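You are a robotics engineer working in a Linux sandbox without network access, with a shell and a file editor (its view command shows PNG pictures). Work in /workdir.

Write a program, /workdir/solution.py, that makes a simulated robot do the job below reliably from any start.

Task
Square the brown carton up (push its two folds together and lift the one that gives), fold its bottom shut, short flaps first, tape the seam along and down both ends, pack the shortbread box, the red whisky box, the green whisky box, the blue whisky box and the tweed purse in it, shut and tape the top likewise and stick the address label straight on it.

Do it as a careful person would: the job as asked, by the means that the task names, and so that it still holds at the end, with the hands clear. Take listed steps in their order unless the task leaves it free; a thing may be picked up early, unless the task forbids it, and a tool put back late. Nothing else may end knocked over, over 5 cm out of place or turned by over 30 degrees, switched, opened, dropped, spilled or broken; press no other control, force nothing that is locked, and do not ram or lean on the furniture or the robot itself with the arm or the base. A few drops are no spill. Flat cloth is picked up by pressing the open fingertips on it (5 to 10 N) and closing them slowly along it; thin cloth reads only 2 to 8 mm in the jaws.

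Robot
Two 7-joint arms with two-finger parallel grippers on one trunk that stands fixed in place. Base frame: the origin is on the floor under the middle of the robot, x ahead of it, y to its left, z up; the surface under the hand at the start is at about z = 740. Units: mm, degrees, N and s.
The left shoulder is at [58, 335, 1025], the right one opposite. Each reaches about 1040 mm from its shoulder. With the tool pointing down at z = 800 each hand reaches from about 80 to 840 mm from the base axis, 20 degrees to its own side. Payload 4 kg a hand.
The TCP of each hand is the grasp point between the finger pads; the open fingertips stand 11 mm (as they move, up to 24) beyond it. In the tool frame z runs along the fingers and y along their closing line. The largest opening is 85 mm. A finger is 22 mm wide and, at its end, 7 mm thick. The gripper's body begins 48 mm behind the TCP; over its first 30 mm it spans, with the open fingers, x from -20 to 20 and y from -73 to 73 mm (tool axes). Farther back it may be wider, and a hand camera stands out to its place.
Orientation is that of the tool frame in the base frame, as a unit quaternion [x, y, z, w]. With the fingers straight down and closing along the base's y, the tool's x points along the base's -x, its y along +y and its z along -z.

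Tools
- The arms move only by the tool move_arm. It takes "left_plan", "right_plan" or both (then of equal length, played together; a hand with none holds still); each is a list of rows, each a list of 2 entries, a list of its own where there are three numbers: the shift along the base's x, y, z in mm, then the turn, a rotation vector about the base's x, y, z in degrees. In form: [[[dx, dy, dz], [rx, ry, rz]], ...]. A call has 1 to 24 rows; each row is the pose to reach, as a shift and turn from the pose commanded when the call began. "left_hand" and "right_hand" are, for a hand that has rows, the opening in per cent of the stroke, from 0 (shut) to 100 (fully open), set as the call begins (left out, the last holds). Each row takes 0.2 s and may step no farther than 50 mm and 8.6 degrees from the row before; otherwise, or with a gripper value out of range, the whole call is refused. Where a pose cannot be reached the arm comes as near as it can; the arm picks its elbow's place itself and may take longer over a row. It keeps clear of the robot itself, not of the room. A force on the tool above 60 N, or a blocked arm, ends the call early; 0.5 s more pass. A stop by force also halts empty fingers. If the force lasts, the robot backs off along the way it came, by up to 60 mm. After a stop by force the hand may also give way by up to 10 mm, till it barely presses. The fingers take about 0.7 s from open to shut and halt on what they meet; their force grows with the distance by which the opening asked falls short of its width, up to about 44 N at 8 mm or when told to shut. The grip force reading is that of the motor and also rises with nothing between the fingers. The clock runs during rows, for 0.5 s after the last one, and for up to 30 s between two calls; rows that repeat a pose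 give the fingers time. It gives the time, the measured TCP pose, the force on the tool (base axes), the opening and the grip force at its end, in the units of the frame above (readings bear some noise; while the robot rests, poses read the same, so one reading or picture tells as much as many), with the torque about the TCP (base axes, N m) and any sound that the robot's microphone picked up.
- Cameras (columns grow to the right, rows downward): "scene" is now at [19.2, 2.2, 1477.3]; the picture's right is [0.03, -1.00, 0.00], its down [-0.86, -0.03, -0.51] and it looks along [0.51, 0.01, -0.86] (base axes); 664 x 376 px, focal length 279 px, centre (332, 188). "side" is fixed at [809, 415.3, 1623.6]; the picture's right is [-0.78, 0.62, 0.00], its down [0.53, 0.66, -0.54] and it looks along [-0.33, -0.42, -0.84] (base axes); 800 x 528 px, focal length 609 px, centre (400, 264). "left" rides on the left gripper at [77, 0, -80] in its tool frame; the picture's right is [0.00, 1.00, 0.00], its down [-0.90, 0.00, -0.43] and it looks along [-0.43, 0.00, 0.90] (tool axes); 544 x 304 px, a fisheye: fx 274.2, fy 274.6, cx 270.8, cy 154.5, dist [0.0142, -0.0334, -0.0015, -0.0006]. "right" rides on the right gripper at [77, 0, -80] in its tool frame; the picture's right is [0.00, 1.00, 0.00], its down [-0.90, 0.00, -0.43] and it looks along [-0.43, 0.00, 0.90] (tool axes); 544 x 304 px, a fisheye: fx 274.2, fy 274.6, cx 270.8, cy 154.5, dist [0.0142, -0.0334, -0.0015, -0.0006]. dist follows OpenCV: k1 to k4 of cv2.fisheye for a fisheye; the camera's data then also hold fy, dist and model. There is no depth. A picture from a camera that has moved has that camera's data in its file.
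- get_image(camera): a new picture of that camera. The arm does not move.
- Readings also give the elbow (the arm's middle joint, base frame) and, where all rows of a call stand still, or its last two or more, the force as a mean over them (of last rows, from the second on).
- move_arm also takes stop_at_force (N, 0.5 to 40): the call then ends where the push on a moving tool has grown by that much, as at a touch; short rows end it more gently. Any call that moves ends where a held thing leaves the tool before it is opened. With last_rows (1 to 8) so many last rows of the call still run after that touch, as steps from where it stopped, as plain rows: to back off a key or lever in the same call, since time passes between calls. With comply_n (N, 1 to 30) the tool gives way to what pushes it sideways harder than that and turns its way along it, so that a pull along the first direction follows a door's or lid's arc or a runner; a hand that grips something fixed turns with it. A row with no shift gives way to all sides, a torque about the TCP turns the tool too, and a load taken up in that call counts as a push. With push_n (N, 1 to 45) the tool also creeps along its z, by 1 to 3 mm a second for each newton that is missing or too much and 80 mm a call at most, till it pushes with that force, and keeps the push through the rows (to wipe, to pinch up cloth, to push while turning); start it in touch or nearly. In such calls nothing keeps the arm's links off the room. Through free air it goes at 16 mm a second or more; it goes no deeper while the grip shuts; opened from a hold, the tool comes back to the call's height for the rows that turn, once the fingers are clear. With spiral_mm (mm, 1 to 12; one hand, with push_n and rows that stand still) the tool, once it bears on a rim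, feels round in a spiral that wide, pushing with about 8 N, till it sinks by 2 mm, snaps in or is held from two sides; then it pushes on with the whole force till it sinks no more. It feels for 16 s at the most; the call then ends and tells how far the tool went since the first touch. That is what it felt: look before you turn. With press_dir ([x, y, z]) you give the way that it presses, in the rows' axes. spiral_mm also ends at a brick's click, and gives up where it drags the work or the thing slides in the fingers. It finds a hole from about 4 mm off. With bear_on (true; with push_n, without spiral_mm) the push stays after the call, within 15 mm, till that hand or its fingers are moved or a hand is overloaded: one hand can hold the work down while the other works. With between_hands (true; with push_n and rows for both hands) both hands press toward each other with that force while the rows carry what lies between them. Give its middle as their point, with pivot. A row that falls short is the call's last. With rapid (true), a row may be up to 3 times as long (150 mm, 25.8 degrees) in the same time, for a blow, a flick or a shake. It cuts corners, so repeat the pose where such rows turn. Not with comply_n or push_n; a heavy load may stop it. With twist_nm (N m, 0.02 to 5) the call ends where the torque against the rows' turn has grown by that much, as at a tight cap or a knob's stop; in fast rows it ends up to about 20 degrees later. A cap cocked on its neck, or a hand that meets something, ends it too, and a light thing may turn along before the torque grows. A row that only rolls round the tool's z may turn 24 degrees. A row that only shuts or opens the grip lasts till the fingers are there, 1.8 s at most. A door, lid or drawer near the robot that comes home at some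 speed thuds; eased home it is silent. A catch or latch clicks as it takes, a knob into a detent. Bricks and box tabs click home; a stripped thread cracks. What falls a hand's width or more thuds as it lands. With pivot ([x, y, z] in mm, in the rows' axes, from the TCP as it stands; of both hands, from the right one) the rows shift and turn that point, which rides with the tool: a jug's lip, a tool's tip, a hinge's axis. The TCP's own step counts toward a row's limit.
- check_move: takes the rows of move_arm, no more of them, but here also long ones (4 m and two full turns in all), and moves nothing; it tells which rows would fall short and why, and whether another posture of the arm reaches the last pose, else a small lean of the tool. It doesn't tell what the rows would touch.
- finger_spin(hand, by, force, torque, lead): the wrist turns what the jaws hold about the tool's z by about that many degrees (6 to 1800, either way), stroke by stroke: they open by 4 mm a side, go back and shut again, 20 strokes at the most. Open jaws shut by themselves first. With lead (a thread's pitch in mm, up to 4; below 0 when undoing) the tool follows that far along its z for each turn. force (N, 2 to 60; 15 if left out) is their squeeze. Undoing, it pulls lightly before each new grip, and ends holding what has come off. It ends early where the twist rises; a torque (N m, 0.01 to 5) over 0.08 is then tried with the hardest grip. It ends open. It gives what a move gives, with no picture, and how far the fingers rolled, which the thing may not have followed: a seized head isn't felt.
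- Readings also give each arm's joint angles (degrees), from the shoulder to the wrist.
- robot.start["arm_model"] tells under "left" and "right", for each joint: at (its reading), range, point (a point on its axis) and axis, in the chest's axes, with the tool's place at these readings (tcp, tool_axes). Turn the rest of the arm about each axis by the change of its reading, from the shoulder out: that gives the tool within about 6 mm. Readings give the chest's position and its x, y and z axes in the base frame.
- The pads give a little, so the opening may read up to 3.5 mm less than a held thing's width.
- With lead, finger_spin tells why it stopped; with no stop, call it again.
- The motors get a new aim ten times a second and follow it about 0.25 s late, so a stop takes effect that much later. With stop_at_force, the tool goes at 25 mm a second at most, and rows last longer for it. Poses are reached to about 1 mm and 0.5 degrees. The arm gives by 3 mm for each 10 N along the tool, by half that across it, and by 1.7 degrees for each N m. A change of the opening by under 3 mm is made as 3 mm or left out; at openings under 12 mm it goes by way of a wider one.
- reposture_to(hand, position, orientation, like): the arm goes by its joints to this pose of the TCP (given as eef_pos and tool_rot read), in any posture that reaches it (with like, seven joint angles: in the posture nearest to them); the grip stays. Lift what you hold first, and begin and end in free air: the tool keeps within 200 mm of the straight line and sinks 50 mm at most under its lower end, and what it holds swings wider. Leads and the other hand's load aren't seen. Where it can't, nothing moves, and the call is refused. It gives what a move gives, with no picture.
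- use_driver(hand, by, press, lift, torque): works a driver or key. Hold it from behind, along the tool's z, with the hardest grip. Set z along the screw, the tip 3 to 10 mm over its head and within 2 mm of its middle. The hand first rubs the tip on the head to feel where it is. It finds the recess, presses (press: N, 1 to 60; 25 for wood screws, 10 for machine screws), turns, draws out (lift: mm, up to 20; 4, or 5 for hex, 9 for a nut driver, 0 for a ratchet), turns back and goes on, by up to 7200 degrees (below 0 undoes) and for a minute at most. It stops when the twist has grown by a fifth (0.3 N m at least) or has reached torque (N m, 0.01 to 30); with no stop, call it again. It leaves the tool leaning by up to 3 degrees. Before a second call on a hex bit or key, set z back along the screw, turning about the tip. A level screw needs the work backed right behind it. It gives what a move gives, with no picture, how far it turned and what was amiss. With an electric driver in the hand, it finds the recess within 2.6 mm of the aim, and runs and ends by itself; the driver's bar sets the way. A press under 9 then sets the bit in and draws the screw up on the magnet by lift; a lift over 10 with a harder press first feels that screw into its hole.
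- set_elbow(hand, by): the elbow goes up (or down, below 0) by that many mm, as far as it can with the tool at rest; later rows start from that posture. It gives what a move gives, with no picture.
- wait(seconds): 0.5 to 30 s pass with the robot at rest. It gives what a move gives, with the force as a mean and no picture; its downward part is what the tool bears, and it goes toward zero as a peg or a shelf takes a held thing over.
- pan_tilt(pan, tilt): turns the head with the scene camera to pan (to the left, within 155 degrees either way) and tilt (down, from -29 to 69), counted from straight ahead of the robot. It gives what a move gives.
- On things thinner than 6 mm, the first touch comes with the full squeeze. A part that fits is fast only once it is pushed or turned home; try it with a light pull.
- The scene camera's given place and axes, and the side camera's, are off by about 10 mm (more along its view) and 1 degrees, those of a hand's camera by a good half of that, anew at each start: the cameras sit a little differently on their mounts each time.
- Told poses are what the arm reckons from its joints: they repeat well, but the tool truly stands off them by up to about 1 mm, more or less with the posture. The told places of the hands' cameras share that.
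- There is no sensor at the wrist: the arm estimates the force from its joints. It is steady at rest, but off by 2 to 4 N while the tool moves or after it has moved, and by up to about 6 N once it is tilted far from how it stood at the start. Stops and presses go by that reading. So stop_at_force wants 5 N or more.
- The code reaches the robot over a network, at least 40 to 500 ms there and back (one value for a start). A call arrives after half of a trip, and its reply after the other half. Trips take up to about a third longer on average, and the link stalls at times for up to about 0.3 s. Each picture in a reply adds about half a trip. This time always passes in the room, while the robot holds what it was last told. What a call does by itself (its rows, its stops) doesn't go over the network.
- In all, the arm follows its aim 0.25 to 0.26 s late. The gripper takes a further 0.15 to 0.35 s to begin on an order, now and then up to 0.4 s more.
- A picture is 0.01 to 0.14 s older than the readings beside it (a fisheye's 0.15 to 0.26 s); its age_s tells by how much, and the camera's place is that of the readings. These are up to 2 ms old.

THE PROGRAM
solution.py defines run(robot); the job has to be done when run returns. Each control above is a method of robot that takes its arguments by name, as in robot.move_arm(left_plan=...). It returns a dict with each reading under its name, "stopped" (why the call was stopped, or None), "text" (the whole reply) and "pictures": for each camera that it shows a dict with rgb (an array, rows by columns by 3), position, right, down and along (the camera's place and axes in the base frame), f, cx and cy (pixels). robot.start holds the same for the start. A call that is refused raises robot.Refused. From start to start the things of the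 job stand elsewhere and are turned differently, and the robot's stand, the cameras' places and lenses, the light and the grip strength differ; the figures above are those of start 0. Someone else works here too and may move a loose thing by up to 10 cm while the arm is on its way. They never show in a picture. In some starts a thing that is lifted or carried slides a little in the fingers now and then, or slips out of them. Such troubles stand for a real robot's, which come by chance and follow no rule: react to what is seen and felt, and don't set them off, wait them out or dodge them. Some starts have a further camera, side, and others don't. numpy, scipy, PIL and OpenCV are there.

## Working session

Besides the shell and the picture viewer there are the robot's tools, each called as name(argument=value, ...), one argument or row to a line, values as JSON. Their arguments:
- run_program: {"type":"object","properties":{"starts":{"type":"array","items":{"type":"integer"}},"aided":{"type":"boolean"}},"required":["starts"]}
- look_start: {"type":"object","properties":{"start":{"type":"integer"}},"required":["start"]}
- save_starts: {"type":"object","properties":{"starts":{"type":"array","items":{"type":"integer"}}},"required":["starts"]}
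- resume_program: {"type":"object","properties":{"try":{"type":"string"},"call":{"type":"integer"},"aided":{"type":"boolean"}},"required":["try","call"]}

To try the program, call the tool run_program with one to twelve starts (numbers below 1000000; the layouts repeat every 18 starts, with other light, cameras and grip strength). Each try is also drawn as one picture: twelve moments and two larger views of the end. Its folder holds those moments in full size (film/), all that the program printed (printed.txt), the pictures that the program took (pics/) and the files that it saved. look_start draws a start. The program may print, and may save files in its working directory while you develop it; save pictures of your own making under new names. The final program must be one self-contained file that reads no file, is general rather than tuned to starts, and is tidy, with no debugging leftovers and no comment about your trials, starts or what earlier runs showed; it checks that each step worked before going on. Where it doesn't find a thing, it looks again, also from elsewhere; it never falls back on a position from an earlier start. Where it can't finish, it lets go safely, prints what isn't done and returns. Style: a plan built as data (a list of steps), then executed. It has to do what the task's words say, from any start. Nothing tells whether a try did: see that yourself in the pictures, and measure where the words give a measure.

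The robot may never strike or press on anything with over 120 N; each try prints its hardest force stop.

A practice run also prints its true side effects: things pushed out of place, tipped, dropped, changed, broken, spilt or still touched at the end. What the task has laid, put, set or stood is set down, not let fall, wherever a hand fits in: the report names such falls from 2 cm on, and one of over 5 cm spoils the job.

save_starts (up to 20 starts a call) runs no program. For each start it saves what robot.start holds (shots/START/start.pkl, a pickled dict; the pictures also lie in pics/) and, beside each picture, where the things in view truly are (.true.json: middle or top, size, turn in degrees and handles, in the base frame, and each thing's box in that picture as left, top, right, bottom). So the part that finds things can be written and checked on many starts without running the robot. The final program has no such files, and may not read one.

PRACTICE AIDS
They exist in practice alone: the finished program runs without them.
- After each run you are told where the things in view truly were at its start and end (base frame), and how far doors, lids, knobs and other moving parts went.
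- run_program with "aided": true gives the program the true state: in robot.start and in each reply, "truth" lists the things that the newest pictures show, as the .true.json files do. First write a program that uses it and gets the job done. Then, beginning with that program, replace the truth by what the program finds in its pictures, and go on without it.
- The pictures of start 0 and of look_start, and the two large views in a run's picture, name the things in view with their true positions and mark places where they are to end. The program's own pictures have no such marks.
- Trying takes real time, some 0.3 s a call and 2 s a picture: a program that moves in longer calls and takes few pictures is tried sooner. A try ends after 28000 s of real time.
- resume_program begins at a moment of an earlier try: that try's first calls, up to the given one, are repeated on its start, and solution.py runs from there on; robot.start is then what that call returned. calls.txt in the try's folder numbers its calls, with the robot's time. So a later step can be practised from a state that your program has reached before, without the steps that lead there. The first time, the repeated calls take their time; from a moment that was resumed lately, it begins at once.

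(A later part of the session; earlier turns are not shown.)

run_program(
  starts=[55,57,62,63,66,67,68,69,70,71],
  aided=true,
)

```text
start 55: the program ran to its end; ended at 1552 s after 765 calls; force stops 0; side effects: none; picture: runs/072_start55/film.png
truly, at the start (base frame, mm): brown carton middle [442.0, 50.0, 742.0], turned -95.0 degrees; shortbread box middle [674.0, 105.0, 758.0], turned 13.0 degrees; brown carton inside top [397.0, 54.0, 818.0], turned -95.0 degrees; whisky box middle [348.0, 270.0, 758.0], turned -96.0 degrees; whisky box middle [417.0, 263.0, 758.0], turned -94.0 degrees; whisky box middle [487.0, 257.0, 758.0], turned -97.0 degrees; tweed purse middle [627.0, 5.0, 752.0], turned -96.0 degrees; address label middle [657.0, -332.0, 815.0], turned -95.0 degrees; brown carton back top flap middle [516.0, -108.0, 751.0], turned to 0.0 degrees (shut 90.0, open 0.0); brown carton back wall middle [428.0, -99.0, 751.0], turned to 178.0 degrees (shut 90.0, open 0.0); red tape gun middle [438.0, -291.0, 769.0], turned -5.0 degrees; blue connector middle [496.0, 396.0, 748.0], turned 175.0 degrees; red connector middle [446.0, 400.0, 748.0], turned 175.0 degrees; brown carton back bottom flap middle [339.0, -91.0, 751.0], turned to 0.0 degrees (shut 90.0, open 0.0); white connector middle [396.0, 405.0, 748.0], turned 175.0 degrees; brown carton front top flap middle [530.0, 42.0, 742.0], turned to 0.0 degrees (shut 90.0, open 0.0)
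truly, at the end (base frame, mm): brown carton middle [571.0, 251.0, 792.0], turned -48.0 degrees; brown carton inside top [515.0, 199.0, 748.0], turned -48.0 degrees; address label middle [492.0, 174.0, 845.0], turned 42.0 degrees; oak stave middle [433.0, -431.0, 815.0], turned -5.0 degrees; oak stave middle [429.0, -468.0, 815.0], turned -5.0 degrees; oak stave middle [426.0, -504.0, 815.0], turned -5.0 degrees; brown carton left top flap middle [468.0, 252.0, 839.0], turned to 89.9 degrees (shut 90.0, open 0.0); oak stave middle [422.0, -541.0, 815.0], turned -5.0 degrees; oak stave middle [496.0, -437.0, 815.0], turned -5.0 degrees; oak stave middle [493.0, -474.0, 815.0], turned -5.0 degrees; oak stave middle [489.0, -510.0, 815.0], turned -5.0 degrees; brown carton left wall middle [441.0, 279.0, 792.0], turned to 87.5 degrees (shut 90.0, open 0.0); yellow connector middle [348.0, 409.0, 748.0], turned 175.0 degrees; oak stave middle [419.0, -578.0, 815.0], turned -5.0 degrees; small hoop middle [313.0, -455.0, 747.0], turned 85.0 degrees; white connector middle [396.0, 405.0, 748.0], turned 175.0 degrees
truly, parts that move: brown carton back top flap turns from 90 (shut) to 0 (open) degrees: 0 at the start, -62.4 to 90.3 on the way, 90.2 at the end; brown carton back wall turns from 90 (shut) to 0 (open) degrees: 178 at the start, 45 to 178 on the way, 92.5 at the end; brown carton back bottom flap turns from 90 (shut) to 0 (open) degrees: 0 at the start, -0.4 to 90.3 on the way, 90 at the end; brown carton front top flap turns from 90 (shut) to 0 (open) degrees: 0 at the start, -50.2 to 90.3 on the way, 90.2 at the end; brown carton left top flap turns from 90 (shut) to 0 (open) degrees: 0 at the start, 0 to 95.1 on the way, 89.9 at the end; brown carton front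 bottom flap turns from 90 (shut) to 0 (open) degrees: 0 at the start, -1 to 90.3 on the way, 90 at the end; brown carton left bottom flap turns from 90 (shut) to 0 (open) degrees: 0 at the start, 0 to 149.2 on the way, 89.7 at the end; brown carton left wall turns from 90 (shut) to 0 (open) degrees: 2 at the start, 2 to 96.9 on the way, 87.5 at the end

start 57: the program ran to its end; ended at 1762 s after 840 calls; force stops 0; side effects: none; picture: runs/072_start57/film.png
truly, at the start (base frame, mm): brown carton middle [564.0, -60.0, 742.0], turned -97.0 degrees; shortbread box middle [694.0, 136.0, 758.0], turned -95.0 degrees; brown carton inside top [519.0, -54.0, 818.0], turned -97.0 degrees; whisky box middle [513.0, 110.0, 758.0], turned 0.0 degrees; whisky box middle [784.0, -35.0, 758.0], turned 32.0 degrees; whisky box middle [597.0, 207.0, 758.0], turned 163.0 degrees; tweed purse middle [798.0, 201.0, 752.0], turned -124.0 degrees; address label middle [769.0, -447.0, 815.0], turned -97.0 degrees; brown carton back wall middle [546.0, -208.0, 751.0], turned to 178.0 degrees (shut 90.0, open 0.0); brown carton back bottom flap middle [458.0, -198.0, 751.0], turned to 0.0 degrees (shut 90.0, open 0.0); red tape gun middle [552.0, -400.0, 769.0], turned -7.0 degrees; brown carton back top flap middle [634.0, -219.0, 751.0], turned to 0.0 degrees (shut 90.0, open 0.0); yellow connector middle [479.0, 302.0, 748.0], turned 173.0 degrees; white connector middle [527.0, 296.0, 748.0], turned 173.0 degrees; red connector middle [577.0, 290.0, 748.0], turned 173.0 degrees; blue connector middle [626.0, 284.0, 748.0], turned 173.0 degrees
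truly, at the end (base frame, mm): brown carton middle [610.0, 151.0, 792.0], turned -47.0 degrees; brown carton inside top [554.0, 99.0, 748.0], turned -47.0 degrees; whisky box middle [531.0, 122.0, 799.0], turned 44.0 degrees; address label middle [531.0, 73.0, 845.0], turned 43.0 degrees; oak stave middle [542.0, -546.0, 815.0], turned -7.0 degrees; yellow connector middle [479.0, 302.0, 748.0], turned 173.0 degrees; red tape gun middle [520.0, -395.0, 769.0], turned -7.0 degrees; small hoop middle [422.0, -561.0, 747.0], turned 83.0 degrees; oak stave middle [538.0, -577.0, 815.0], turned -7.0 degrees; brown carton left top flap middle [507.0, 152.0, 839.0], turned to 89.8 degrees (shut 90.0, open 0.0); brown carton left wall middle [480.0, 178.0, 792.0], turned to 87.5 degrees (shut 90.0, open 0.0); oak stave middle [534.0, -613.0, 815.0], turned -7.0 degrees; white connector middle [527.0, 296.0, 748.0], turned 173.0 degrees; oak stave middle [606.0, -554.0, 815.0], turned -7.0 degrees; oak stave middle [529.0, -650.0, 815.0], turned -7.0 degrees; oak stave middle [602.0, -584.0, 815.0], turned -7.0 degrees
truly, parts that move: brown carton back wall turns from 90 (shut) to 0 (open) degrees: 178 at the start, 45 to 178 on the way, 92.5 at the end; brown carton back bottom flap turns from 90 (shut) to 0 (open) degrees: 0 at the start, 0 to 90.3 on the way, 90 at the end; brown carton back top flap turns from 90 (shut) to 0 (open) degrees: 0 at the start, -61.5 to 90.3 on the way, 90.1 at the end; brown carton front bottom flap turns from 90 (shut) to 0 (open) degrees: 0 at the start, 0 to 90.3 on the way, 90 at the end; brown carton front top flap turns from 90 (shut) to 0 (open) degrees: 0 at the start, -49.3 to 90.3 on the way, 90.1 at the end; brown carton left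 wall turns from 90 (shut) to 0 (open) degrees: 2 at the start, 2 to 96.8 on the way, 87.5 at the end; brown carton left bottom flap turns from 90 (shut) to 0 (open) degrees: 0 at the start, 0 to 149.2 on the way, 89.7 at the end; brown carton left top flap turns from 90 (shut) to 0 (open) degrees: 0 at the start, 0 to 96.9 on the way, 89.8 at the end

start 62: the program ran to its end; ended at 1419 s after 771 calls; force stops 0; side effects: none; picture: runs/072_start62/film.png
truly, at the start (base frame, mm): brown carton middle [507.0, 77.0, 742.0], turned -111.0 degrees; shortbread box middle [706.0, -25.0, 758.0], turned -172.0 degrees; brown carton inside top [465.0, 93.0, 818.0], turned -111.0 degrees; whisky box middle [372.0, 222.0, 758.0], turned 84.0 degrees; whisky box middle [474.0, 318.0, 758.0], turned -120.0 degrees; whisky box middle [642.0, 304.0, 758.0], turned -123.0 degrees; tweed purse middle [772.0, 371.0, 752.0], turned 23.0 degrees; address label middle [796.0, -270.0, 815.0], turned -91.0 degrees; brown carton back wall middle [453.0, -63.0, 751.0], turned to 178.0 degrees (shut 90.0, open 0.0); brown carton back bottom flap middle [370.0, -31.0, 751.0], turned to 0.0 degrees (shut 90.0, open 0.0); brown carton back top flap middle [536.0, -94.0, 751.0], turned to 0.0 degrees (shut 90.0, open 0.0); brown carton right bottom flap middle [362.0, -65.0, 744.0], turned to -0.0 degrees (shut 90.0, open 0.0); red connector middle [529.0, 457.0, 748.0], turned 174.0 degrees; blue connector middle [578.0, 452.0, 748.0], turned 174.0 degrees; white connector middle [479.0, 462.0, 748.0], turned 174.0 degrees; yellow connector middle [431.0, 467.0, 748.0], turned 174.0 degrees
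truly, at the end (base frame, mm): brown carton middle [574.0, 296.0, 792.0], turned -47.0 degrees; brown carton inside top [518.0, 244.0, 748.0], turned -47.0 degrees; address label middle [494.0, 217.0, 845.0], turned 43.0 degrees; brown carton left top flap middle [471.0, 297.0, 839.0], turned to 89.9 degrees (shut 90.0, open 0.0); brown carton left wall middle [444.0, 324.0, 792.0], turned to 87.5 degrees (shut 90.0, open 0.0); oak stave middle [502.0, -411.0, 815.0], turned -6.0 degrees; oak stave middle [498.0, -448.0, 815.0], turned -6.0 degrees; oak stave middle [506.0, -374.0, 815.0], turned -6.0 degrees; oak stave middle [495.0, -484.0, 815.0], turned -6.0 degrees; oak stave middle [491.0, -521.0, 815.0], turned -6.0 degrees; small hoop middle [386.0, -397.0, 747.0], turned 84.0 degrees; brown carton back top flap middle [494.0, 213.0, 843.0], turned to 90.2 degrees (shut 90.0, open 0.0); marked tap stave middle [487.0, -558.0, 815.0], turned -6.0 degrees; brown carton front top flap middle [546.0, 270.0, 843.0], turned to 90.2 degrees (shut 90.0, open 0.0); yellow connector middle [431.0, 467.0, 748.0], turned 174.0 degrees; oak stave middle [566.0, -417.0, 815.0], turned -6.0 degrees
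truly, parts that move: brown carton back wall turns from 90 (shut) to 0 (open) degrees: 178 at the start, 45 to 178 on the way, 92.5 at the end; brown carton back bottom flap turns from 90 (shut) to 0 (open) degrees: 0 at the start, 0 to 90.3 on the way, 90 at the end; brown carton back top flap turns from 90 (shut) to 0 (open) degrees: 0 at the start, -64.3 to 90.3 on the way, 90.2 at the end; brown carton right bottom flap turns from 90 (shut) to 0 (open) degrees: -0 at the start, -0 to 149.3 on the way, 89.7 at the end; brown carton left wall turns from 90 (shut) to 0 (open) degrees: 2 at the start, 2 to 98.8 on the way, 87.5 at the end; brown carton front bottom flap turns from 90 (shut) to 0 (open) degrees: 0 at the start, 0 to 90.3 on the way, 90 at the end; brown carton front top flap turns from 90 (shut) to 0 (open) degrees: 0 at the start, -46 to 90.3 on the way, 90.2 at the end; brown carton left bottom flap turns from 90 (shut) to 0 (open) degrees: 0 at the start, 0 to 149.5 on the way, 89.7 at the end

start 63: the program ran to its end; ended at 1192 s after 634 calls; force stops 1, the hardest at 64 N; side effects: none; picture: runs/072_start63/film.png
truly, at the start (base frame, mm): brown carton middle [559.0, 115.0, 742.0], turned -94.0 degrees; shortbread box middle [816.0, 100.0, 758.0], turned -112.0 degrees; brown carton inside top [515.0, 118.0, 818.0], turned -94.0 degrees; whisky box middle [459.0, 332.0, 758.0], turned -94.0 degrees; whisky box middle [529.0, 328.0, 758.0], turned -92.0 degrees; whisky box middle [668.0, 284.0, 758.0], turned 28.0 degrees; tweed purse middle [803.0, 240.0, 752.0], turned 94.0 degrees; address label middle [786.0, -260.0, 815.0], turned -94.0 degrees; brown carton left bottom flap middle [477.0, 156.0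, 748.0], turned to 0.0 degrees (shut 90.0, open 0.0); brown carton left wall middle [561.0, 150.0, 748.0], turned to 2.0 degrees (shut 90.0, open 0.0); brown carton front bottom flap middle [470.0, 121.0, 742.0], turned to 0.0 degrees (shut 90.0, open 0.0); yellow connector middle [455.0, 472.0, 748.0], turned 176.0 degrees; white connector middle [503.0, 469.0, 748.0], turned 176.0 degrees; red connector middle [553.0, 465.0, 748.0], turned 176.0 degrees; brown carton back bottom flap middle [461.0, -29.0, 751.0], turned to 0.0 degrees (shut 90.0, open 0.0); brown carton back wall middle [550.0, -34.0, 751.0], turned to 178.0 degrees (shut 90.0, open 0.0)
truly, at the end (base frame, mm): brown carton middle [489.0, 251.0, 792.0], turned 8.0 degrees; whisky box middle [490.0, 169.0, 761.0], turned -83.0 degrees; whisky box middle [468.0, 167.0, 799.0], turned 97.0 degrees; tweed purse middle [528.0, 171.0, 794.0], turned 97.0 degrees; address label middle [786.0, -260.0, 815.0], turned -94.0 degrees; brown carton front top flap middle [493.0, 221.0, 867.0], turned to 52.1 degrees (shut 90.0, open 0.0); brown carton left top flap middle [429.0, 167.0, 840.0], turned to 88.7 degrees (shut 90.0, open 0.0); small hoop middle [449.0, -420.0, 747.0], turned 93.0 degrees; oak stave middle [562.0, -403.0, 815.0], turned -4.0 degrees; oak stave middle [560.0, -439.0, 815.0], turned -4.0 degrees; oak stave middle [565.0, -366.0, 815.0], turned -4.0 degrees; oak stave middle [558.0, -476.0, 815.0], turned -4.0 degrees; yellow connector middle [455.0, 472.0, 748.0], turned 176.0 degrees; oak stave middle [555.0, -513.0, 815.0], turned -4.0 degrees; cask lid middle [434.0, -540.0, 757.0], turned 86.0 degrees; marked tap stave middle [553.0, -550.0, 815.0], turned -4.0 degrees
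truly, parts that move: brown carton left bottom flap turns from 90 (shut) to 0 (open) degrees: 0 at the start, 0 to 147.8 on the way, 89.7 at the end; brown carton left wall turns from 90 (shut) to 0 (open) degrees: 2 at the start, 2 to 97.5 on the way, 87.5 at the end; brown carton front bottom flap turns from 90 (shut) to 0 (open) degrees: 0 at the start, 0 to 90.3 on the way, 90 at the end; brown carton back bottom flap turns from 90 (shut) to 0 (open) degrees: 0 at the start, 0 to 90.3 on the way, 90 at the end; brown carton back wall turns from 90 (shut) to 0 (open) degrees: 178 at the start, 46.4 to 178 on the way, 92.5 at the end; brown carton back top flap turns from 90 (shut) to 0 (open) degrees: 0 at the start, -50.7 to 90.3 on the way, 52.4 at the end; brown carton right bottom flap turns from 90 (shut) to 0 (open) degrees: -0 at the start, -0 to 149.4 on the way, 89.9 at the end; brown carton front top flap turns from 90 (shut) to 0 (open) degrees: 0 at the start, -61.4 to 90.3 on the way, 52.1 at the end
FAILED tape2

start 66: the program ran to its end; ended at 1684 s after 848 calls; force stops 0; side effects: none; picture: runs/072_start66/film.png
truly, at the start (base frame, mm): brown carton middle [452.0, -11.0, 742.0], turned -83.0 degrees; shortbread box middle [515.0, 255.0, 758.0], turned -69.0 degrees; brown carton inside top [408.0, -17.0, 818.0], turned -83.0 degrees; whisky box middle [348.0, 138.0, 758.0], turned 10.0 degrees; whisky box middle [335.0, 237.0, 758.0], turned -129.0 degrees; whisky box middle [660.0, 213.0, 758.0], turned 98.0 degrees; tweed purse middle [670.0, 10.0, 752.0], turned 10.0 degrees; address label middle [736.0, -338.0, 815.0], turned -116.0 degrees; brown carton back wall middle [471.0, -160.0, 751.0], turned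 to 178.0 degrees (shut 90.0, open 0.0); brown carton back bottom flap middle [382.0, -171.0, 751.0], turned to 0.0 degrees (shut 90.0, open 0.0); brown carton right wall middle [475.0, -195.0, 744.0], turned to 2.0 degrees (shut 90.0, open 0.0); brown carton right bottom flap middle [391.0, -205.0, 744.0], turned to -0.0 degrees (shut 90.0, open 0.0); brown carton back top flap middle [559.0, -149.0, 751.0], turned to 0.0 degrees (shut 90.0, open 0.0); brown carton right top flap middle [559.0, -185.0, 744.0], turned to -0.0 degrees (shut 90.0, open 0.0); blue connector middle [421.0, 344.0, 748.0], turned -175.0 degrees; brown carton front bottom flap middle [364.0, -22.0, 742.0], turned to 0.0 degrees (shut 90.0, open 0.0)
truly, at the end (base frame, mm): brown carton middle [341.0, 69.0, 792.0], turned 25.0 degrees; address label middle [736.0, -338.0, 815.0], turned -116.0 degrees; oak stave middle [503.0, -481.0, 815.0], turned 5.0 degrees; white connector middle [321.0, 336.0, 748.0], turned -175.0 degrees; red connector middle [371.0, 340.0, 748.0], turned -175.0 degrees; oak stave middle [506.0, -517.0, 815.0], turned 5.0 degrees; yellow connector middle [273.0, 332.0, 748.0], turned -175.0 degrees; blue connector middle [421.0, 344.0, 748.0], turned -175.0 degrees; red tape gun middle [456.0, -354.0, 769.0], turned 6.0 degrees; oak stave middle [509.0, -554.0, 815.0], turned 5.0 degrees; small hoop middle [389.0, -525.0, 747.0], turned 95.0 degrees; oak stave middle [566.0, -475.0, 815.0], turned 5.0 degrees; oak stave middle [512.0, -591.0, 815.0], turned 5.0 degrees; oak stave middle [569.0, -512.0, 815.0], turned 5.0 degrees; oak stave middle [572.0, -549.0, 815.0], turned 5.0 degrees; oak stave middle [515.0, -628.0, 815.0], turned 5.0 degrees
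truly, parts that move: brown carton back wall turns from 90 (shut) to 0 (open) degrees: 178 at the start, 45 to 178 on the way, 92.5 at the end; brown carton back bottom flap turns from 90 (shut) to 0 (open) degrees: 0 at the start, -0.3 to 90.3 on the way, 90 at the end; brown carton right wall turns from 90 (shut) to 0 (open) degrees: 2 at the start, 2 to 135 on the way, 87.5 at the end; brown carton right bottom flap turns from 90 (shut) to 0 (open) degrees: -0 at the start, -0 to 148.7 on the way, 89.7 at the end; brown carton back top flap turns from 90 (shut) to 0 (open) degrees: 0 at the start, -57.2 to 90.3 on the way, 90.1 at the end; brown carton right top flap turns from 90 (shut) to 0 (open) degrees: -0 at the start, -0 to 90.3 on the way, 90 at the end; brown carton front bottom flap turns from 90 (shut) to 0 (open) degrees: 0 at the start, 0 to 90.3 on the way, 90 at the end; brown carton left bottom flap turns from 90 (shut) to 0 (open) degrees: 0 at the start, 0 to 148.8 on the way, 89.7 at the end
FAILED tape2

start 67: the program ran to its end; ended at 1530 s after 824 calls; force stops 0; side effects: none; picture: runs/072_start67/film.png
truly, at the start (base frame, mm): brown carton middle [441.0, 85.0, 742.0], turned -87.0 degrees; shortbread box middle [562.0, 400.0, 758.0], turned -172.0 degrees; brown carton inside top [397.0, 83.0, 818.0], turned -87.0 degrees; whisky box middle [318.0, 290.0, 758.0], turned -88.0 degrees; whisky box middle [388.0, 293.0, 758.0], turned -86.0 degrees; whisky box middle [622.0, 166.0, 758.0], turned -57.0 degrees; tweed purse middle [494.0, 293.0, 752.0], turned -140.0 degrees; address label middle [708.0, -263.0, 815.0], turned -87.0 degrees; brown carton back bottom flap middle [360.0, -69.0, 751.0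], turned to 0.0 degrees (shut 90.0, open 0.0); blue connector middle [447.0, 435.0, 748.0], turned -177.0 degrees; brown carton back wall middle [448.0, -65.0, 751.0], turned to 178.0 degrees (shut 90.0, open 0.0); red connector middle [397.0, 432.0, 748.0], turned -177.0 degrees; brown carton front bottom flap middle [353.0, 81.0, 742.0], turned to 0.0 degrees (shut 90.0, open 0.0); white connector middle [347.0, 430.0, 748.0], turned -177.0 degrees; brown carton left bottom flap middle [355.0, 116.0, 748.0], turned to 0.0 degrees (shut 90.0, open 0.0); brown carton back top flap middle [537.0, -61.0, 751.0], turned to 0.0 degrees (shut 90.0, open 0.0)
truly, at the end (base frame, mm): brown carton middle [544.0, 276.0, 792.0], turned -48.0 degrees; brown carton inside top [487.0, 225.0, 748.0], turned -48.0 degrees; address label middle [465.0, 199.0, 845.0], turned 42.0 degrees; brown carton left top flap middle [441.0, 278.0, 839.0], turned to 89.8 degrees (shut 90.0, open 0.0); brown carton left wall middle [414.0, 305.0, 792.0], turned to 87.4 degrees (shut 90.0, open 0.0); oak stave middle [500.0, -392.0, 815.0], turned 3.0 degrees; oak stave middle [501.0, -429.0, 815.0], turned 3.0 degrees; oak stave middle [503.0, -466.0, 815.0], turned 3.0 degrees; white connector middle [347.0, 430.0, 748.0], turned -177.0 degrees; yellow connector middle [299.0, 428.0, 748.0], turned -177.0 degrees; oak stave middle [505.0, -503.0, 815.0], turned 3.0 degrees; brown carton front top flap middle [516.0, 251.0, 843.0], turned to 90.1 degrees (shut 90.0, open 0.0); small hoop middle [384.0, -433.0, 747.0], turned 93.0 degrees; red connector middle [397.0, 432.0, 748.0], turned -177.0 degrees; brown carton back top flap middle [463.0, 194.0, 843.0], turned to 90.2 degrees (shut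 90.0, open 0.0); oak stave middle [506.0, -540.0, 815.0], turned 3.0 degrees
truly, parts that move: brown carton back bottom flap turns from 90 (shut) to 0 (open) degrees: 0 at the start, 0 to 90.3 on the way, 90 at the end; brown carton back wall turns from 90 (shut) to 0 (open) degrees: 178 at the start, 45 to 178 on the way, 92.6 at the end; brown carton front bottom flap turns from 90 (shut) to 0 (open) degrees: 0 at the start, 0 to 90.3 on the way, 90 at the end; brown carton left bottom flap turns from 90 (shut) to 0 (open) degrees: 0 at the start, 0 to 149.5 on the way, 89.7 at the end; brown carton back top flap turns from 90 (shut) to 0 (open) degrees: 0 at the start, -54.2 to 90.3 on the way, 90.2 at the end; brown carton left wall turns from 90 (shut) to 0 (open) degrees: 2 at the start, 2 to 96.7 on the way, 87.4 at the end; brown carton right bottom flap turns from 90 (shut) to 0 (open) degrees: -0 at the start, -0 to 149 on the way, 89.7 at the end; brown carton right wall turns from 90 (shut) to 0 (open) degrees: 2 at the start, 2 to 135 on the way, 87.4 at the end

start 68: the program ran to its end; ended at 1302 s after 623 calls; force stops 0; side effects: none; picture: runs/072_start68/film.png
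truly, at the start (base frame, mm): brown carton middle [482.0, 162.0, 742.0], turned -51.0 degrees; shortbread box middle [742.0, 459.0, 758.0], turned -78.0 degrees; brown carton inside top [447.0, 134.0, 818.0], turned -51.0 degrees; whisky box middle [373.0, 352.0, 758.0], turned 95.0 degrees; whisky box middle [511.0, 377.0, 758.0], turned -44.0 degrees; whisky box middle [647.0, 376.0, 758.0], turned -37.0 degrees; tweed purse middle [750.0, 201.0, 752.0], turned 32.0 degrees; address label middle [842.0, -158.0, 815.0], turned -102.0 degrees; blue connector middle [489.0, 526.0, 748.0], turned -174.0 degrees; red connector middle [439.0, 520.0, 748.0], turned -174.0 degrees; brown carton left top flap middle [525.0, 243.0, 748.0], turned to 0.0 degrees (shut 90.0, open 0.0); white connector middle [390.0, 514.0, 748.0], turned -174.0 degrees; yellow connector middle [342.0, 509.0, 748.0], turned -174.0 degrees; brown carton front top flap middle [550.0, 218.0, 742.0], turned to 0.0 degrees (shut 90.0, open 0.0); brown carton back bottom flap middle [508.0, -10.0, 751.0], turned to 0.0 degrees (shut 90.0, open 0.0); brown carton left wall middle [459.0, 189.0, 748.0], turned to 2.0 degrees (shut 90.0, open 0.0)
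truly, at the end (base frame, mm): brown carton middle [445.0, 268.0, 792.0], turned 3.0 degrees; tweed purse middle [482.0, 190.0, 795.0], turned 93.0 degrees; address label middle [842.0, -158.0, 815.0], turned -102.0 degrees; brown carton front top flap middle [447.0, 237.0, 866.0], turned to 52.3 degrees (shut 90.0, open 0.0); brown carton left top flap middle [379.0, 188.0, 840.0], turned to 88.7 degrees (shut 90.0, open 0.0); yellow connector middle [342.0, 509.0, 748.0], turned -174.0 degrees; brown carton back top flap middle [458.0, 145.0, 866.0], turned to 52.6 degrees (shut 90.0, open 0.0); white connector middle [390.0, 514.0, 748.0], turned -174.0 degrees; brown carton left wall middle [341.0, 184.0, 792.0], turned to 87.5 degrees (shut 90.0, open 0.0); red connector middle [439.0, 520.0, 748.0], turned -174.0 degrees; small hoop middle [484.0, -344.0, 747.0], turned 96.0 degrees; brown carton right top flap middle [526.0, 194.0, 840.0], turned to 88.7 degrees (shut 90.0, open 0.0); cask lid middle [499.0, -491.0, 757.0], turned 96.0 degrees; oak stave middle [605.0, -369.0, 815.0], turned 6.0 degrees; oak stave middle [601.0, -333.0, 815.0], turned 6.0 degrees; oak stave middle [609.0, -406.0, 815.0], turned 6.0 degrees
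truly, parts that move: brown carton left top flap turns from 90 (shut) to 0 (open) degrees: 0 at the start, 0 to 91.1 on the way, 88.7 at the end; brown carton front top flap turns from 90 (shut) to 0 (open) degrees: 0 at the start, -57.8 to 90.3 on the way, 52.3 at the end; brown carton back bottom flap turns from 90 (shut) to 0 (open) degrees: 0 at the start, 0 to 90.3 on the way, 90 at the end; brown carton left wall turns from 90 (shut) to 0 (open) degrees: 2 at the start, 2 to 97.9 on the way, 87.5 at the end; brown carton right bottom flap turns from 90 (shut) to 0 (open) degrees: -0 at the start, -0 to 148.9 on the way, 89.7 at the end; brown carton front bottom flap turns from 90 (shut) to 0 (open) degrees: 0 at the start, 0 to 90.3 on the way, 90 at the end; brown carton left bottom flap turns from 90 (shut) to 0 (open) degrees: 0 at the start, 0 to 149 on the way, 89.7 at the end; brown carton back wall turns from 90 (shut) to 0 (open) degrees: 178 at the start, 45 to 178 on the way, 92.5 at the end
FAILED tape2

start 69: the program ran to its end; ended at 1342 s after 768 calls; force stops 0; side effects: none; picture: runs/072_start69/film.png
truly, at the start (base frame, mm): brown carton middle [419.0, 43.0, 742.0], turned -93.0 degrees; shortbread box middle [775.0, 290.0, 758.0], turned -63.0 degrees; brown carton inside top [375.0, 45.0, 818.0], turned -93.0 degrees; whisky box middle [402.0, 238.0, 758.0], turned -102.0 degrees; whisky box middle [466.0, 235.0, 758.0], turned -93.0 degrees; whisky box middle [562.0, 213.0, 758.0], turned -93.0 degrees; tweed purse middle [711.0, 54.0, 752.0], turned 100.0 degrees; address label middle [754.0, -369.0, 815.0], turned -119.0 degrees; brown carton back top flap middle [501.0, -111.0, 751.0], turned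 to 0.0 degrees (shut 90.0, open 0.0); brown carton back wall middle [412.0, -107.0, 751.0], turned to 178.0 degrees (shut 90.0, open 0.0); brown carton front top flap middle [508.0, 39.0, 742.0], turned to 0.0 degrees (shut 90.0, open 0.0); brown carton left top flap middle [506.0, 74.0, 748.0], turned to 0.0 degrees (shut 90.0, open 0.0); brown carton left wall middle [421.0, 78.0, 748.0], turned to 2.0 degrees (shut 90.0, open 0.0); red connector middle [500.0, 375.0, 748.0], turned 174.0 degrees; brown carton back bottom flap middle [323.0, -102.0, 751.0], turned to 0.0 degrees (shut 90.0, open 0.0); red tape gun middle [534.0, -327.0, 769.0], turned -3.0 degrees
truly, at the end (base frame, mm): brown carton middle [574.0, 229.0, 792.0], turned -46.0 degrees; brown carton inside top [518.0, 176.0, 748.0], turned -46.0 degrees; address label middle [496.0, 149.0, 845.0], turned 43.0 degrees; oak stave middle [472.0, -456.0, 815.0], turned -6.0 degrees; oak stave middle [467.0, -493.0, 815.0], turned -6.0 degrees; oak stave middle [463.0, -529.0, 815.0], turned -6.0 degrees; brown carton left top flap middle [470.0, 228.0, 839.0], turned to 89.8 degrees (shut 90.0, open 0.0); oak stave middle [459.0, -566.0, 815.0], turned -6.0 degrees; yellow connector middle [402.0, 386.0, 748.0], turned 174.0 degrees; brown carton left wall middle [443.0, 255.0, 792.0], turned to 87.4 degrees (shut 90.0, open 0.0); small hoop middle [351.0, -478.0, 747.0], turned 84.0 degrees; oak stave middle [535.0, -463.0, 815.0], turned -6.0 degrees; oak stave middle [531.0, -500.0, 815.0], turned -6.0 degrees; white connector middle [450.0, 380.0, 748.0], turned 174.0 degrees; oak stave middle [455.0, -603.0, 815.0], turned -6.0 degrees; oak stave middle [527.0, -537.0, 815.0], turned -6.0 degrees
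truly, parts that move: brown carton back top flap turns from 90 (shut) to 0 (open) degrees: 0 at the start, -57.2 to 90.3 on the way, 90.2 at the end; brown carton back wall turns from 90 (shut) to 0 (open) degrees: 178 at the start, 45 to 178 on the way, 92.6 at the end; brown carton front top flap turns from 90 (shut) to 0 (open) degrees: 0 at the start, -57.2 to 90.3 on the way, 90.2 at the end; brown carton left top flap turns from 90 (shut) to 0 (open) degrees: 0 at the start, 0 to 96.2 on the way, 89.8 at the end; brown carton left wall turns from 90 (shut) to 0 (open) degrees: 2 at the start, 2 to 96.4 on the way, 87.4 at the end; brown carton back bottom flap turns from 90 (shut) to 0 (open) degrees: 0 at the start, 0 to 90.3 on the way, 90 at the end; brown carton front bottom flap turns from 90 (shut) to 0 (open) degrees: 0 at the start, -0.1 to 90.3 on the way, 90 at the end; brown carton left bottom flap turns from 90 (shut) to 0 (open) degrees: 0 at the start, 0 to 149.5 on the way, 89.7 at the end

start 70: the program ran to its end; ended at 1465 s after 771 calls; force stops 0; side effects: none; picture: runs/072_start70/film.png
truly, at the start (base frame, mm): brown carton middle [469.0, 168.0, 742.0], turned -86.0 degrees; shortbread box middle [665.0, 208.0, 758.0], turned 137.0 degrees; brown carton inside top [425.0, 165.0, 818.0], turned -86.0 degrees; whisky box middle [339.0, 369.0, 758.0], turned -86.0 degrees; whisky box middle [409.0, 374.0, 758.0], turned -84.0 degrees; whisky box middle [479.0, 380.0, 758.0], turned -87.0 degrees; tweed purse middle [657.0, 433.0, 752.0], turned -124.0 degrees; address label middle [746.0, -172.0, 815.0], turned -86.0 degrees; brown carton back bottom flap middle [392.0, 12.0, 751.0], turned to 0.0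 degrees (shut 90.0, open 0.0); brown carton back wall middle [480.0, 19.0, 751.0], turned to 178.0 degrees (shut 90.0, open 0.0); blue connector middle [464.0, 518.0, 748.0], turned -176.0 degrees; red connector middle [414.0, 514.0, 748.0], turned -176.0 degrees; white connector middle [364.0, 510.0, 748.0], turned -176.0 degrees; brown carton front bottom flap middle [380.0, 162.0, 742.0], turned to 0.0 degrees (shut 90.0, open 0.0); brown carton left bottom flap middle [382.0, 197.0, 748.0], turned to 0.0 degrees (shut 90.0, open 0.0); brown carton back top flap middle [569.0, 26.0, 751.0], turned to 0.0 degrees (shut 90.0, open 0.0)
truly, at the end (base frame, mm): brown carton middle [536.0, 362.0, 792.0], turned -46.0 degrees; brown carton inside top [480.0, 309.0, 748.0], turned -46.0 degrees; whisky box middle [460.0, 331.0, 799.0], turned -135.0 degrees; address label middle [458.0, 282.0, 845.0], turned 43.0 degrees; brown carton left top flap middle [433.0, 361.0, 839.0], turned to 89.8 degrees (shut 90.0, open 0.0); brown carton back top flap middle [457.0, 278.0, 843.0], turned to 90.1 degrees (shut 90.0, open 0.0); brown carton left wall middle [405.0, 387.0, 792.0], turned to 87.5 degrees (shut 90.0, open 0.0); brown carton front top flap middle [508.0, 336.0, 843.0], turned to 90.1 degrees (shut 90.0, open 0.0); brown carton back wall middle [429.0, 251.0, 792.0], turned to 92.5 degrees (shut 90.0, open 0.0); oak stave middle [547.0, -381.0, 815.0], turned 4.0 degrees; oak stave middle [550.0, -418.0, 815.0], turned 4.0 degrees; oak stave middle [544.0, -344.0, 815.0], turned 4.0 degrees; brown carton right top flap middle [532.0, 252.0, 839.0], turned to 89.8 degrees (shut 90.0, open 0.0); yellow connector middle [317.0, 507.0, 748.0], turned -176.0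 degrees; small hoop middle [427.0, -351.0, 747.0], turned 94.0 degrees; oak stave middle [552.0, -455.0, 815.0], turned 4.0 degrees
truly, parts that move: brown carton back bottom flap turns from 90 (shut) to 0 (open) degrees: 0 at the start, 0 to 90.3 on the way, 90 at the end; brown carton back wall turns from 90 (shut) to 0 (open) degrees: 178 at the start, 45.3 to 178 on the way, 92.5 at the end; brown carton front bottom flap turns from 90 (shut) to 0 (open) degrees: 0 at the start, 0 to 90.3 on the way, 90 at the end; brown carton left bottom flap turns from 90 (shut) to 0 (open) degrees: 0 at the start, 0 to 149 on the way, 89.7 at the end; brown carton back top flap turns from 90 (shut) to 0 (open) degrees: 0 at the start, -53 to 90.3 on the way, 90.1 at the end; brown carton left wall turns from 90 (shut) to 0 (open) degrees: 2 at the start, 2 to 97.5 on the way, 87.5 at the end; brown carton right bottom flap turns from 90 (shut) to 0 (open) degrees: -0 at the start, -0 to 148.6 on the way, 89.9 at the end; brown carton right wall turns from 90 (shut) to 0 (open) degrees: 2 at the start, 2 to 134.7 on the way, 87.5 at the end

start 71: the program ran to its end; ended at 1662 s after 772 calls; force stops 0; side effects: none; picture: runs/072_start71/film.png
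truly, at the start (base frame, mm): brown carton middle [436.0, 135.0, 742.0], turned -86.0 degrees; shortbread box middle [523.0, 366.0, 758.0], turned 89.0 degrees; brown carton inside top [391.0, 132.0, 818.0], turned -86.0 degrees; whisky box middle [367.0, 321.0, 758.0], turned -84.0 degrees; whisky box middle [630.0, 197.0, 758.0], turned 173.0 degrees; whisky box middle [446.0, 347.0, 758.0], turned -87.0 degrees; tweed purse middle [680.0, 380.0, 752.0], turned -28.0 degrees; address label middle [712.0, -205.0, 815.0], turned -86.0 degrees; blue connector middle [431.0, 485.0, 748.0], turned -176.0 degrees; brown carton back wall middle [447.0, -14.0, 751.0], turned to 178.0 degrees (shut 90.0, open 0.0); brown carton back top flap middle [535.0, -8.0, 751.0], turned to 0.0 degrees (shut 90.0, open 0.0); red connector middle [382.0, 481.0, 748.0], turned -176.0 degrees; brown carton back bottom flap middle [358.0, -21.0, 751.0], turned to 0.0 degrees (shut 90.0, open 0.0); red tape gun middle [489.0, -201.0, 769.0], turned 4.0 degrees; white connector middle [332.0, 478.0, 748.0], turned -176.0 degrees; line chart middle [719.0, 753.0, 873.0], turned -86.0 degrees
truly, at the end (base frame, mm): brown carton middle [538.0, 327.0, 792.0], turned -48.0 degrees; brown carton inside top [481.0, 276.0, 748.0], turned -48.0 degrees; address label middle [459.0, 249.0, 845.0], turned 42.0 degrees; brown carton left top flap middle [435.0, 329.0, 839.0], turned to 89.8 degrees (shut 90.0, open 0.0); brown carton left wall middle [409.0, 356.0, 792.0], turned to 87.5 degrees (shut 90.0, open 0.0); brown carton back top flap middle [457.0, 245.0, 843.0], turned to 90.1 degrees (shut 90.0, open 0.0); brown carton front top flap middle [510.0, 302.0, 843.0], turned to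 90.1 degrees (shut 90.0, open 0.0); oak stave middle [510.0, -377.0, 815.0], turned 4.0 degrees; oak stave middle [512.0, -414.0, 815.0], turned 4.0 degrees; oak stave middle [507.0, -340.0, 815.0], turned 4.0 degrees; oak stave middle [515.0, -451.0, 815.0], turned 4.0 degrees; oak stave middle [518.0, -488.0, 815.0], turned 4.0 degrees; small hoop middle [393.0, -384.0, 747.0], turned 94.0 degrees; white connector middle [332.0, 478.0, 748.0], turned -176.0 degrees; yellow connector middle [284.0, 474.0, 748.0], turned -176.0 degrees; red connector middle [382.0, 481.0, 748.0], turned -176.0 degrees
truly, parts that move: brown carton back wall turns from 90 (shut) to 0 (open) degrees: 178 at the start, 45 to 178 on the way, 92.5 at the end; brown carton back top flap turns from 90 (shut) to 0 (open) degrees: 0 at the start, -45 to 90.3 on the way, 90.1 at the end; brown carton back bottom flap turns from 90 (shut) to 0 (open) degrees: 0 at the start, -0.1 to 90.3 on the way, 90 at the end; brown carton front top flap turns from 90 (shut) to 0 (open) degrees: 0 at the start, -66.1 to 90.3 on the way, 90.1 at the end; brown carton front bottom flap turns from 90 (shut) to 0 (open) degrees: 0 at the start, 0 to 90.3 on the way, 90 at the end; brown carton left wall turns from 90 (shut) to 0 (open) degrees: 2 at the start, 2 to 97.2 on the way, 87.5 at the end; brown carton left top flap turns from 90 (shut) to 0 (open) degrees: 0 at the start, 0 to 94.9 on the way, 89.8 at the end; brown carton right wall turns from 90 (shut) to 0 (open) degrees: 2 at the start, 2 to 135 on the way, 87.5 at the end
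```

```bash
cd /workdir && ls runs | tail -30
```

```text
069_start4
069_start41
069_start42
069_start43
069_start44
069_start46
070_start11
070_start43
071_start54
071_start55
071_start56
071_start57
071_start58
071_start59
071_start60
071_start61
071_start62
071_start63
071_start64
071_start65
072_start55
072_start57
072_start62
072_start63
072_start66
072_start67
072_start68
072_start69
072_start70
072_start71
```

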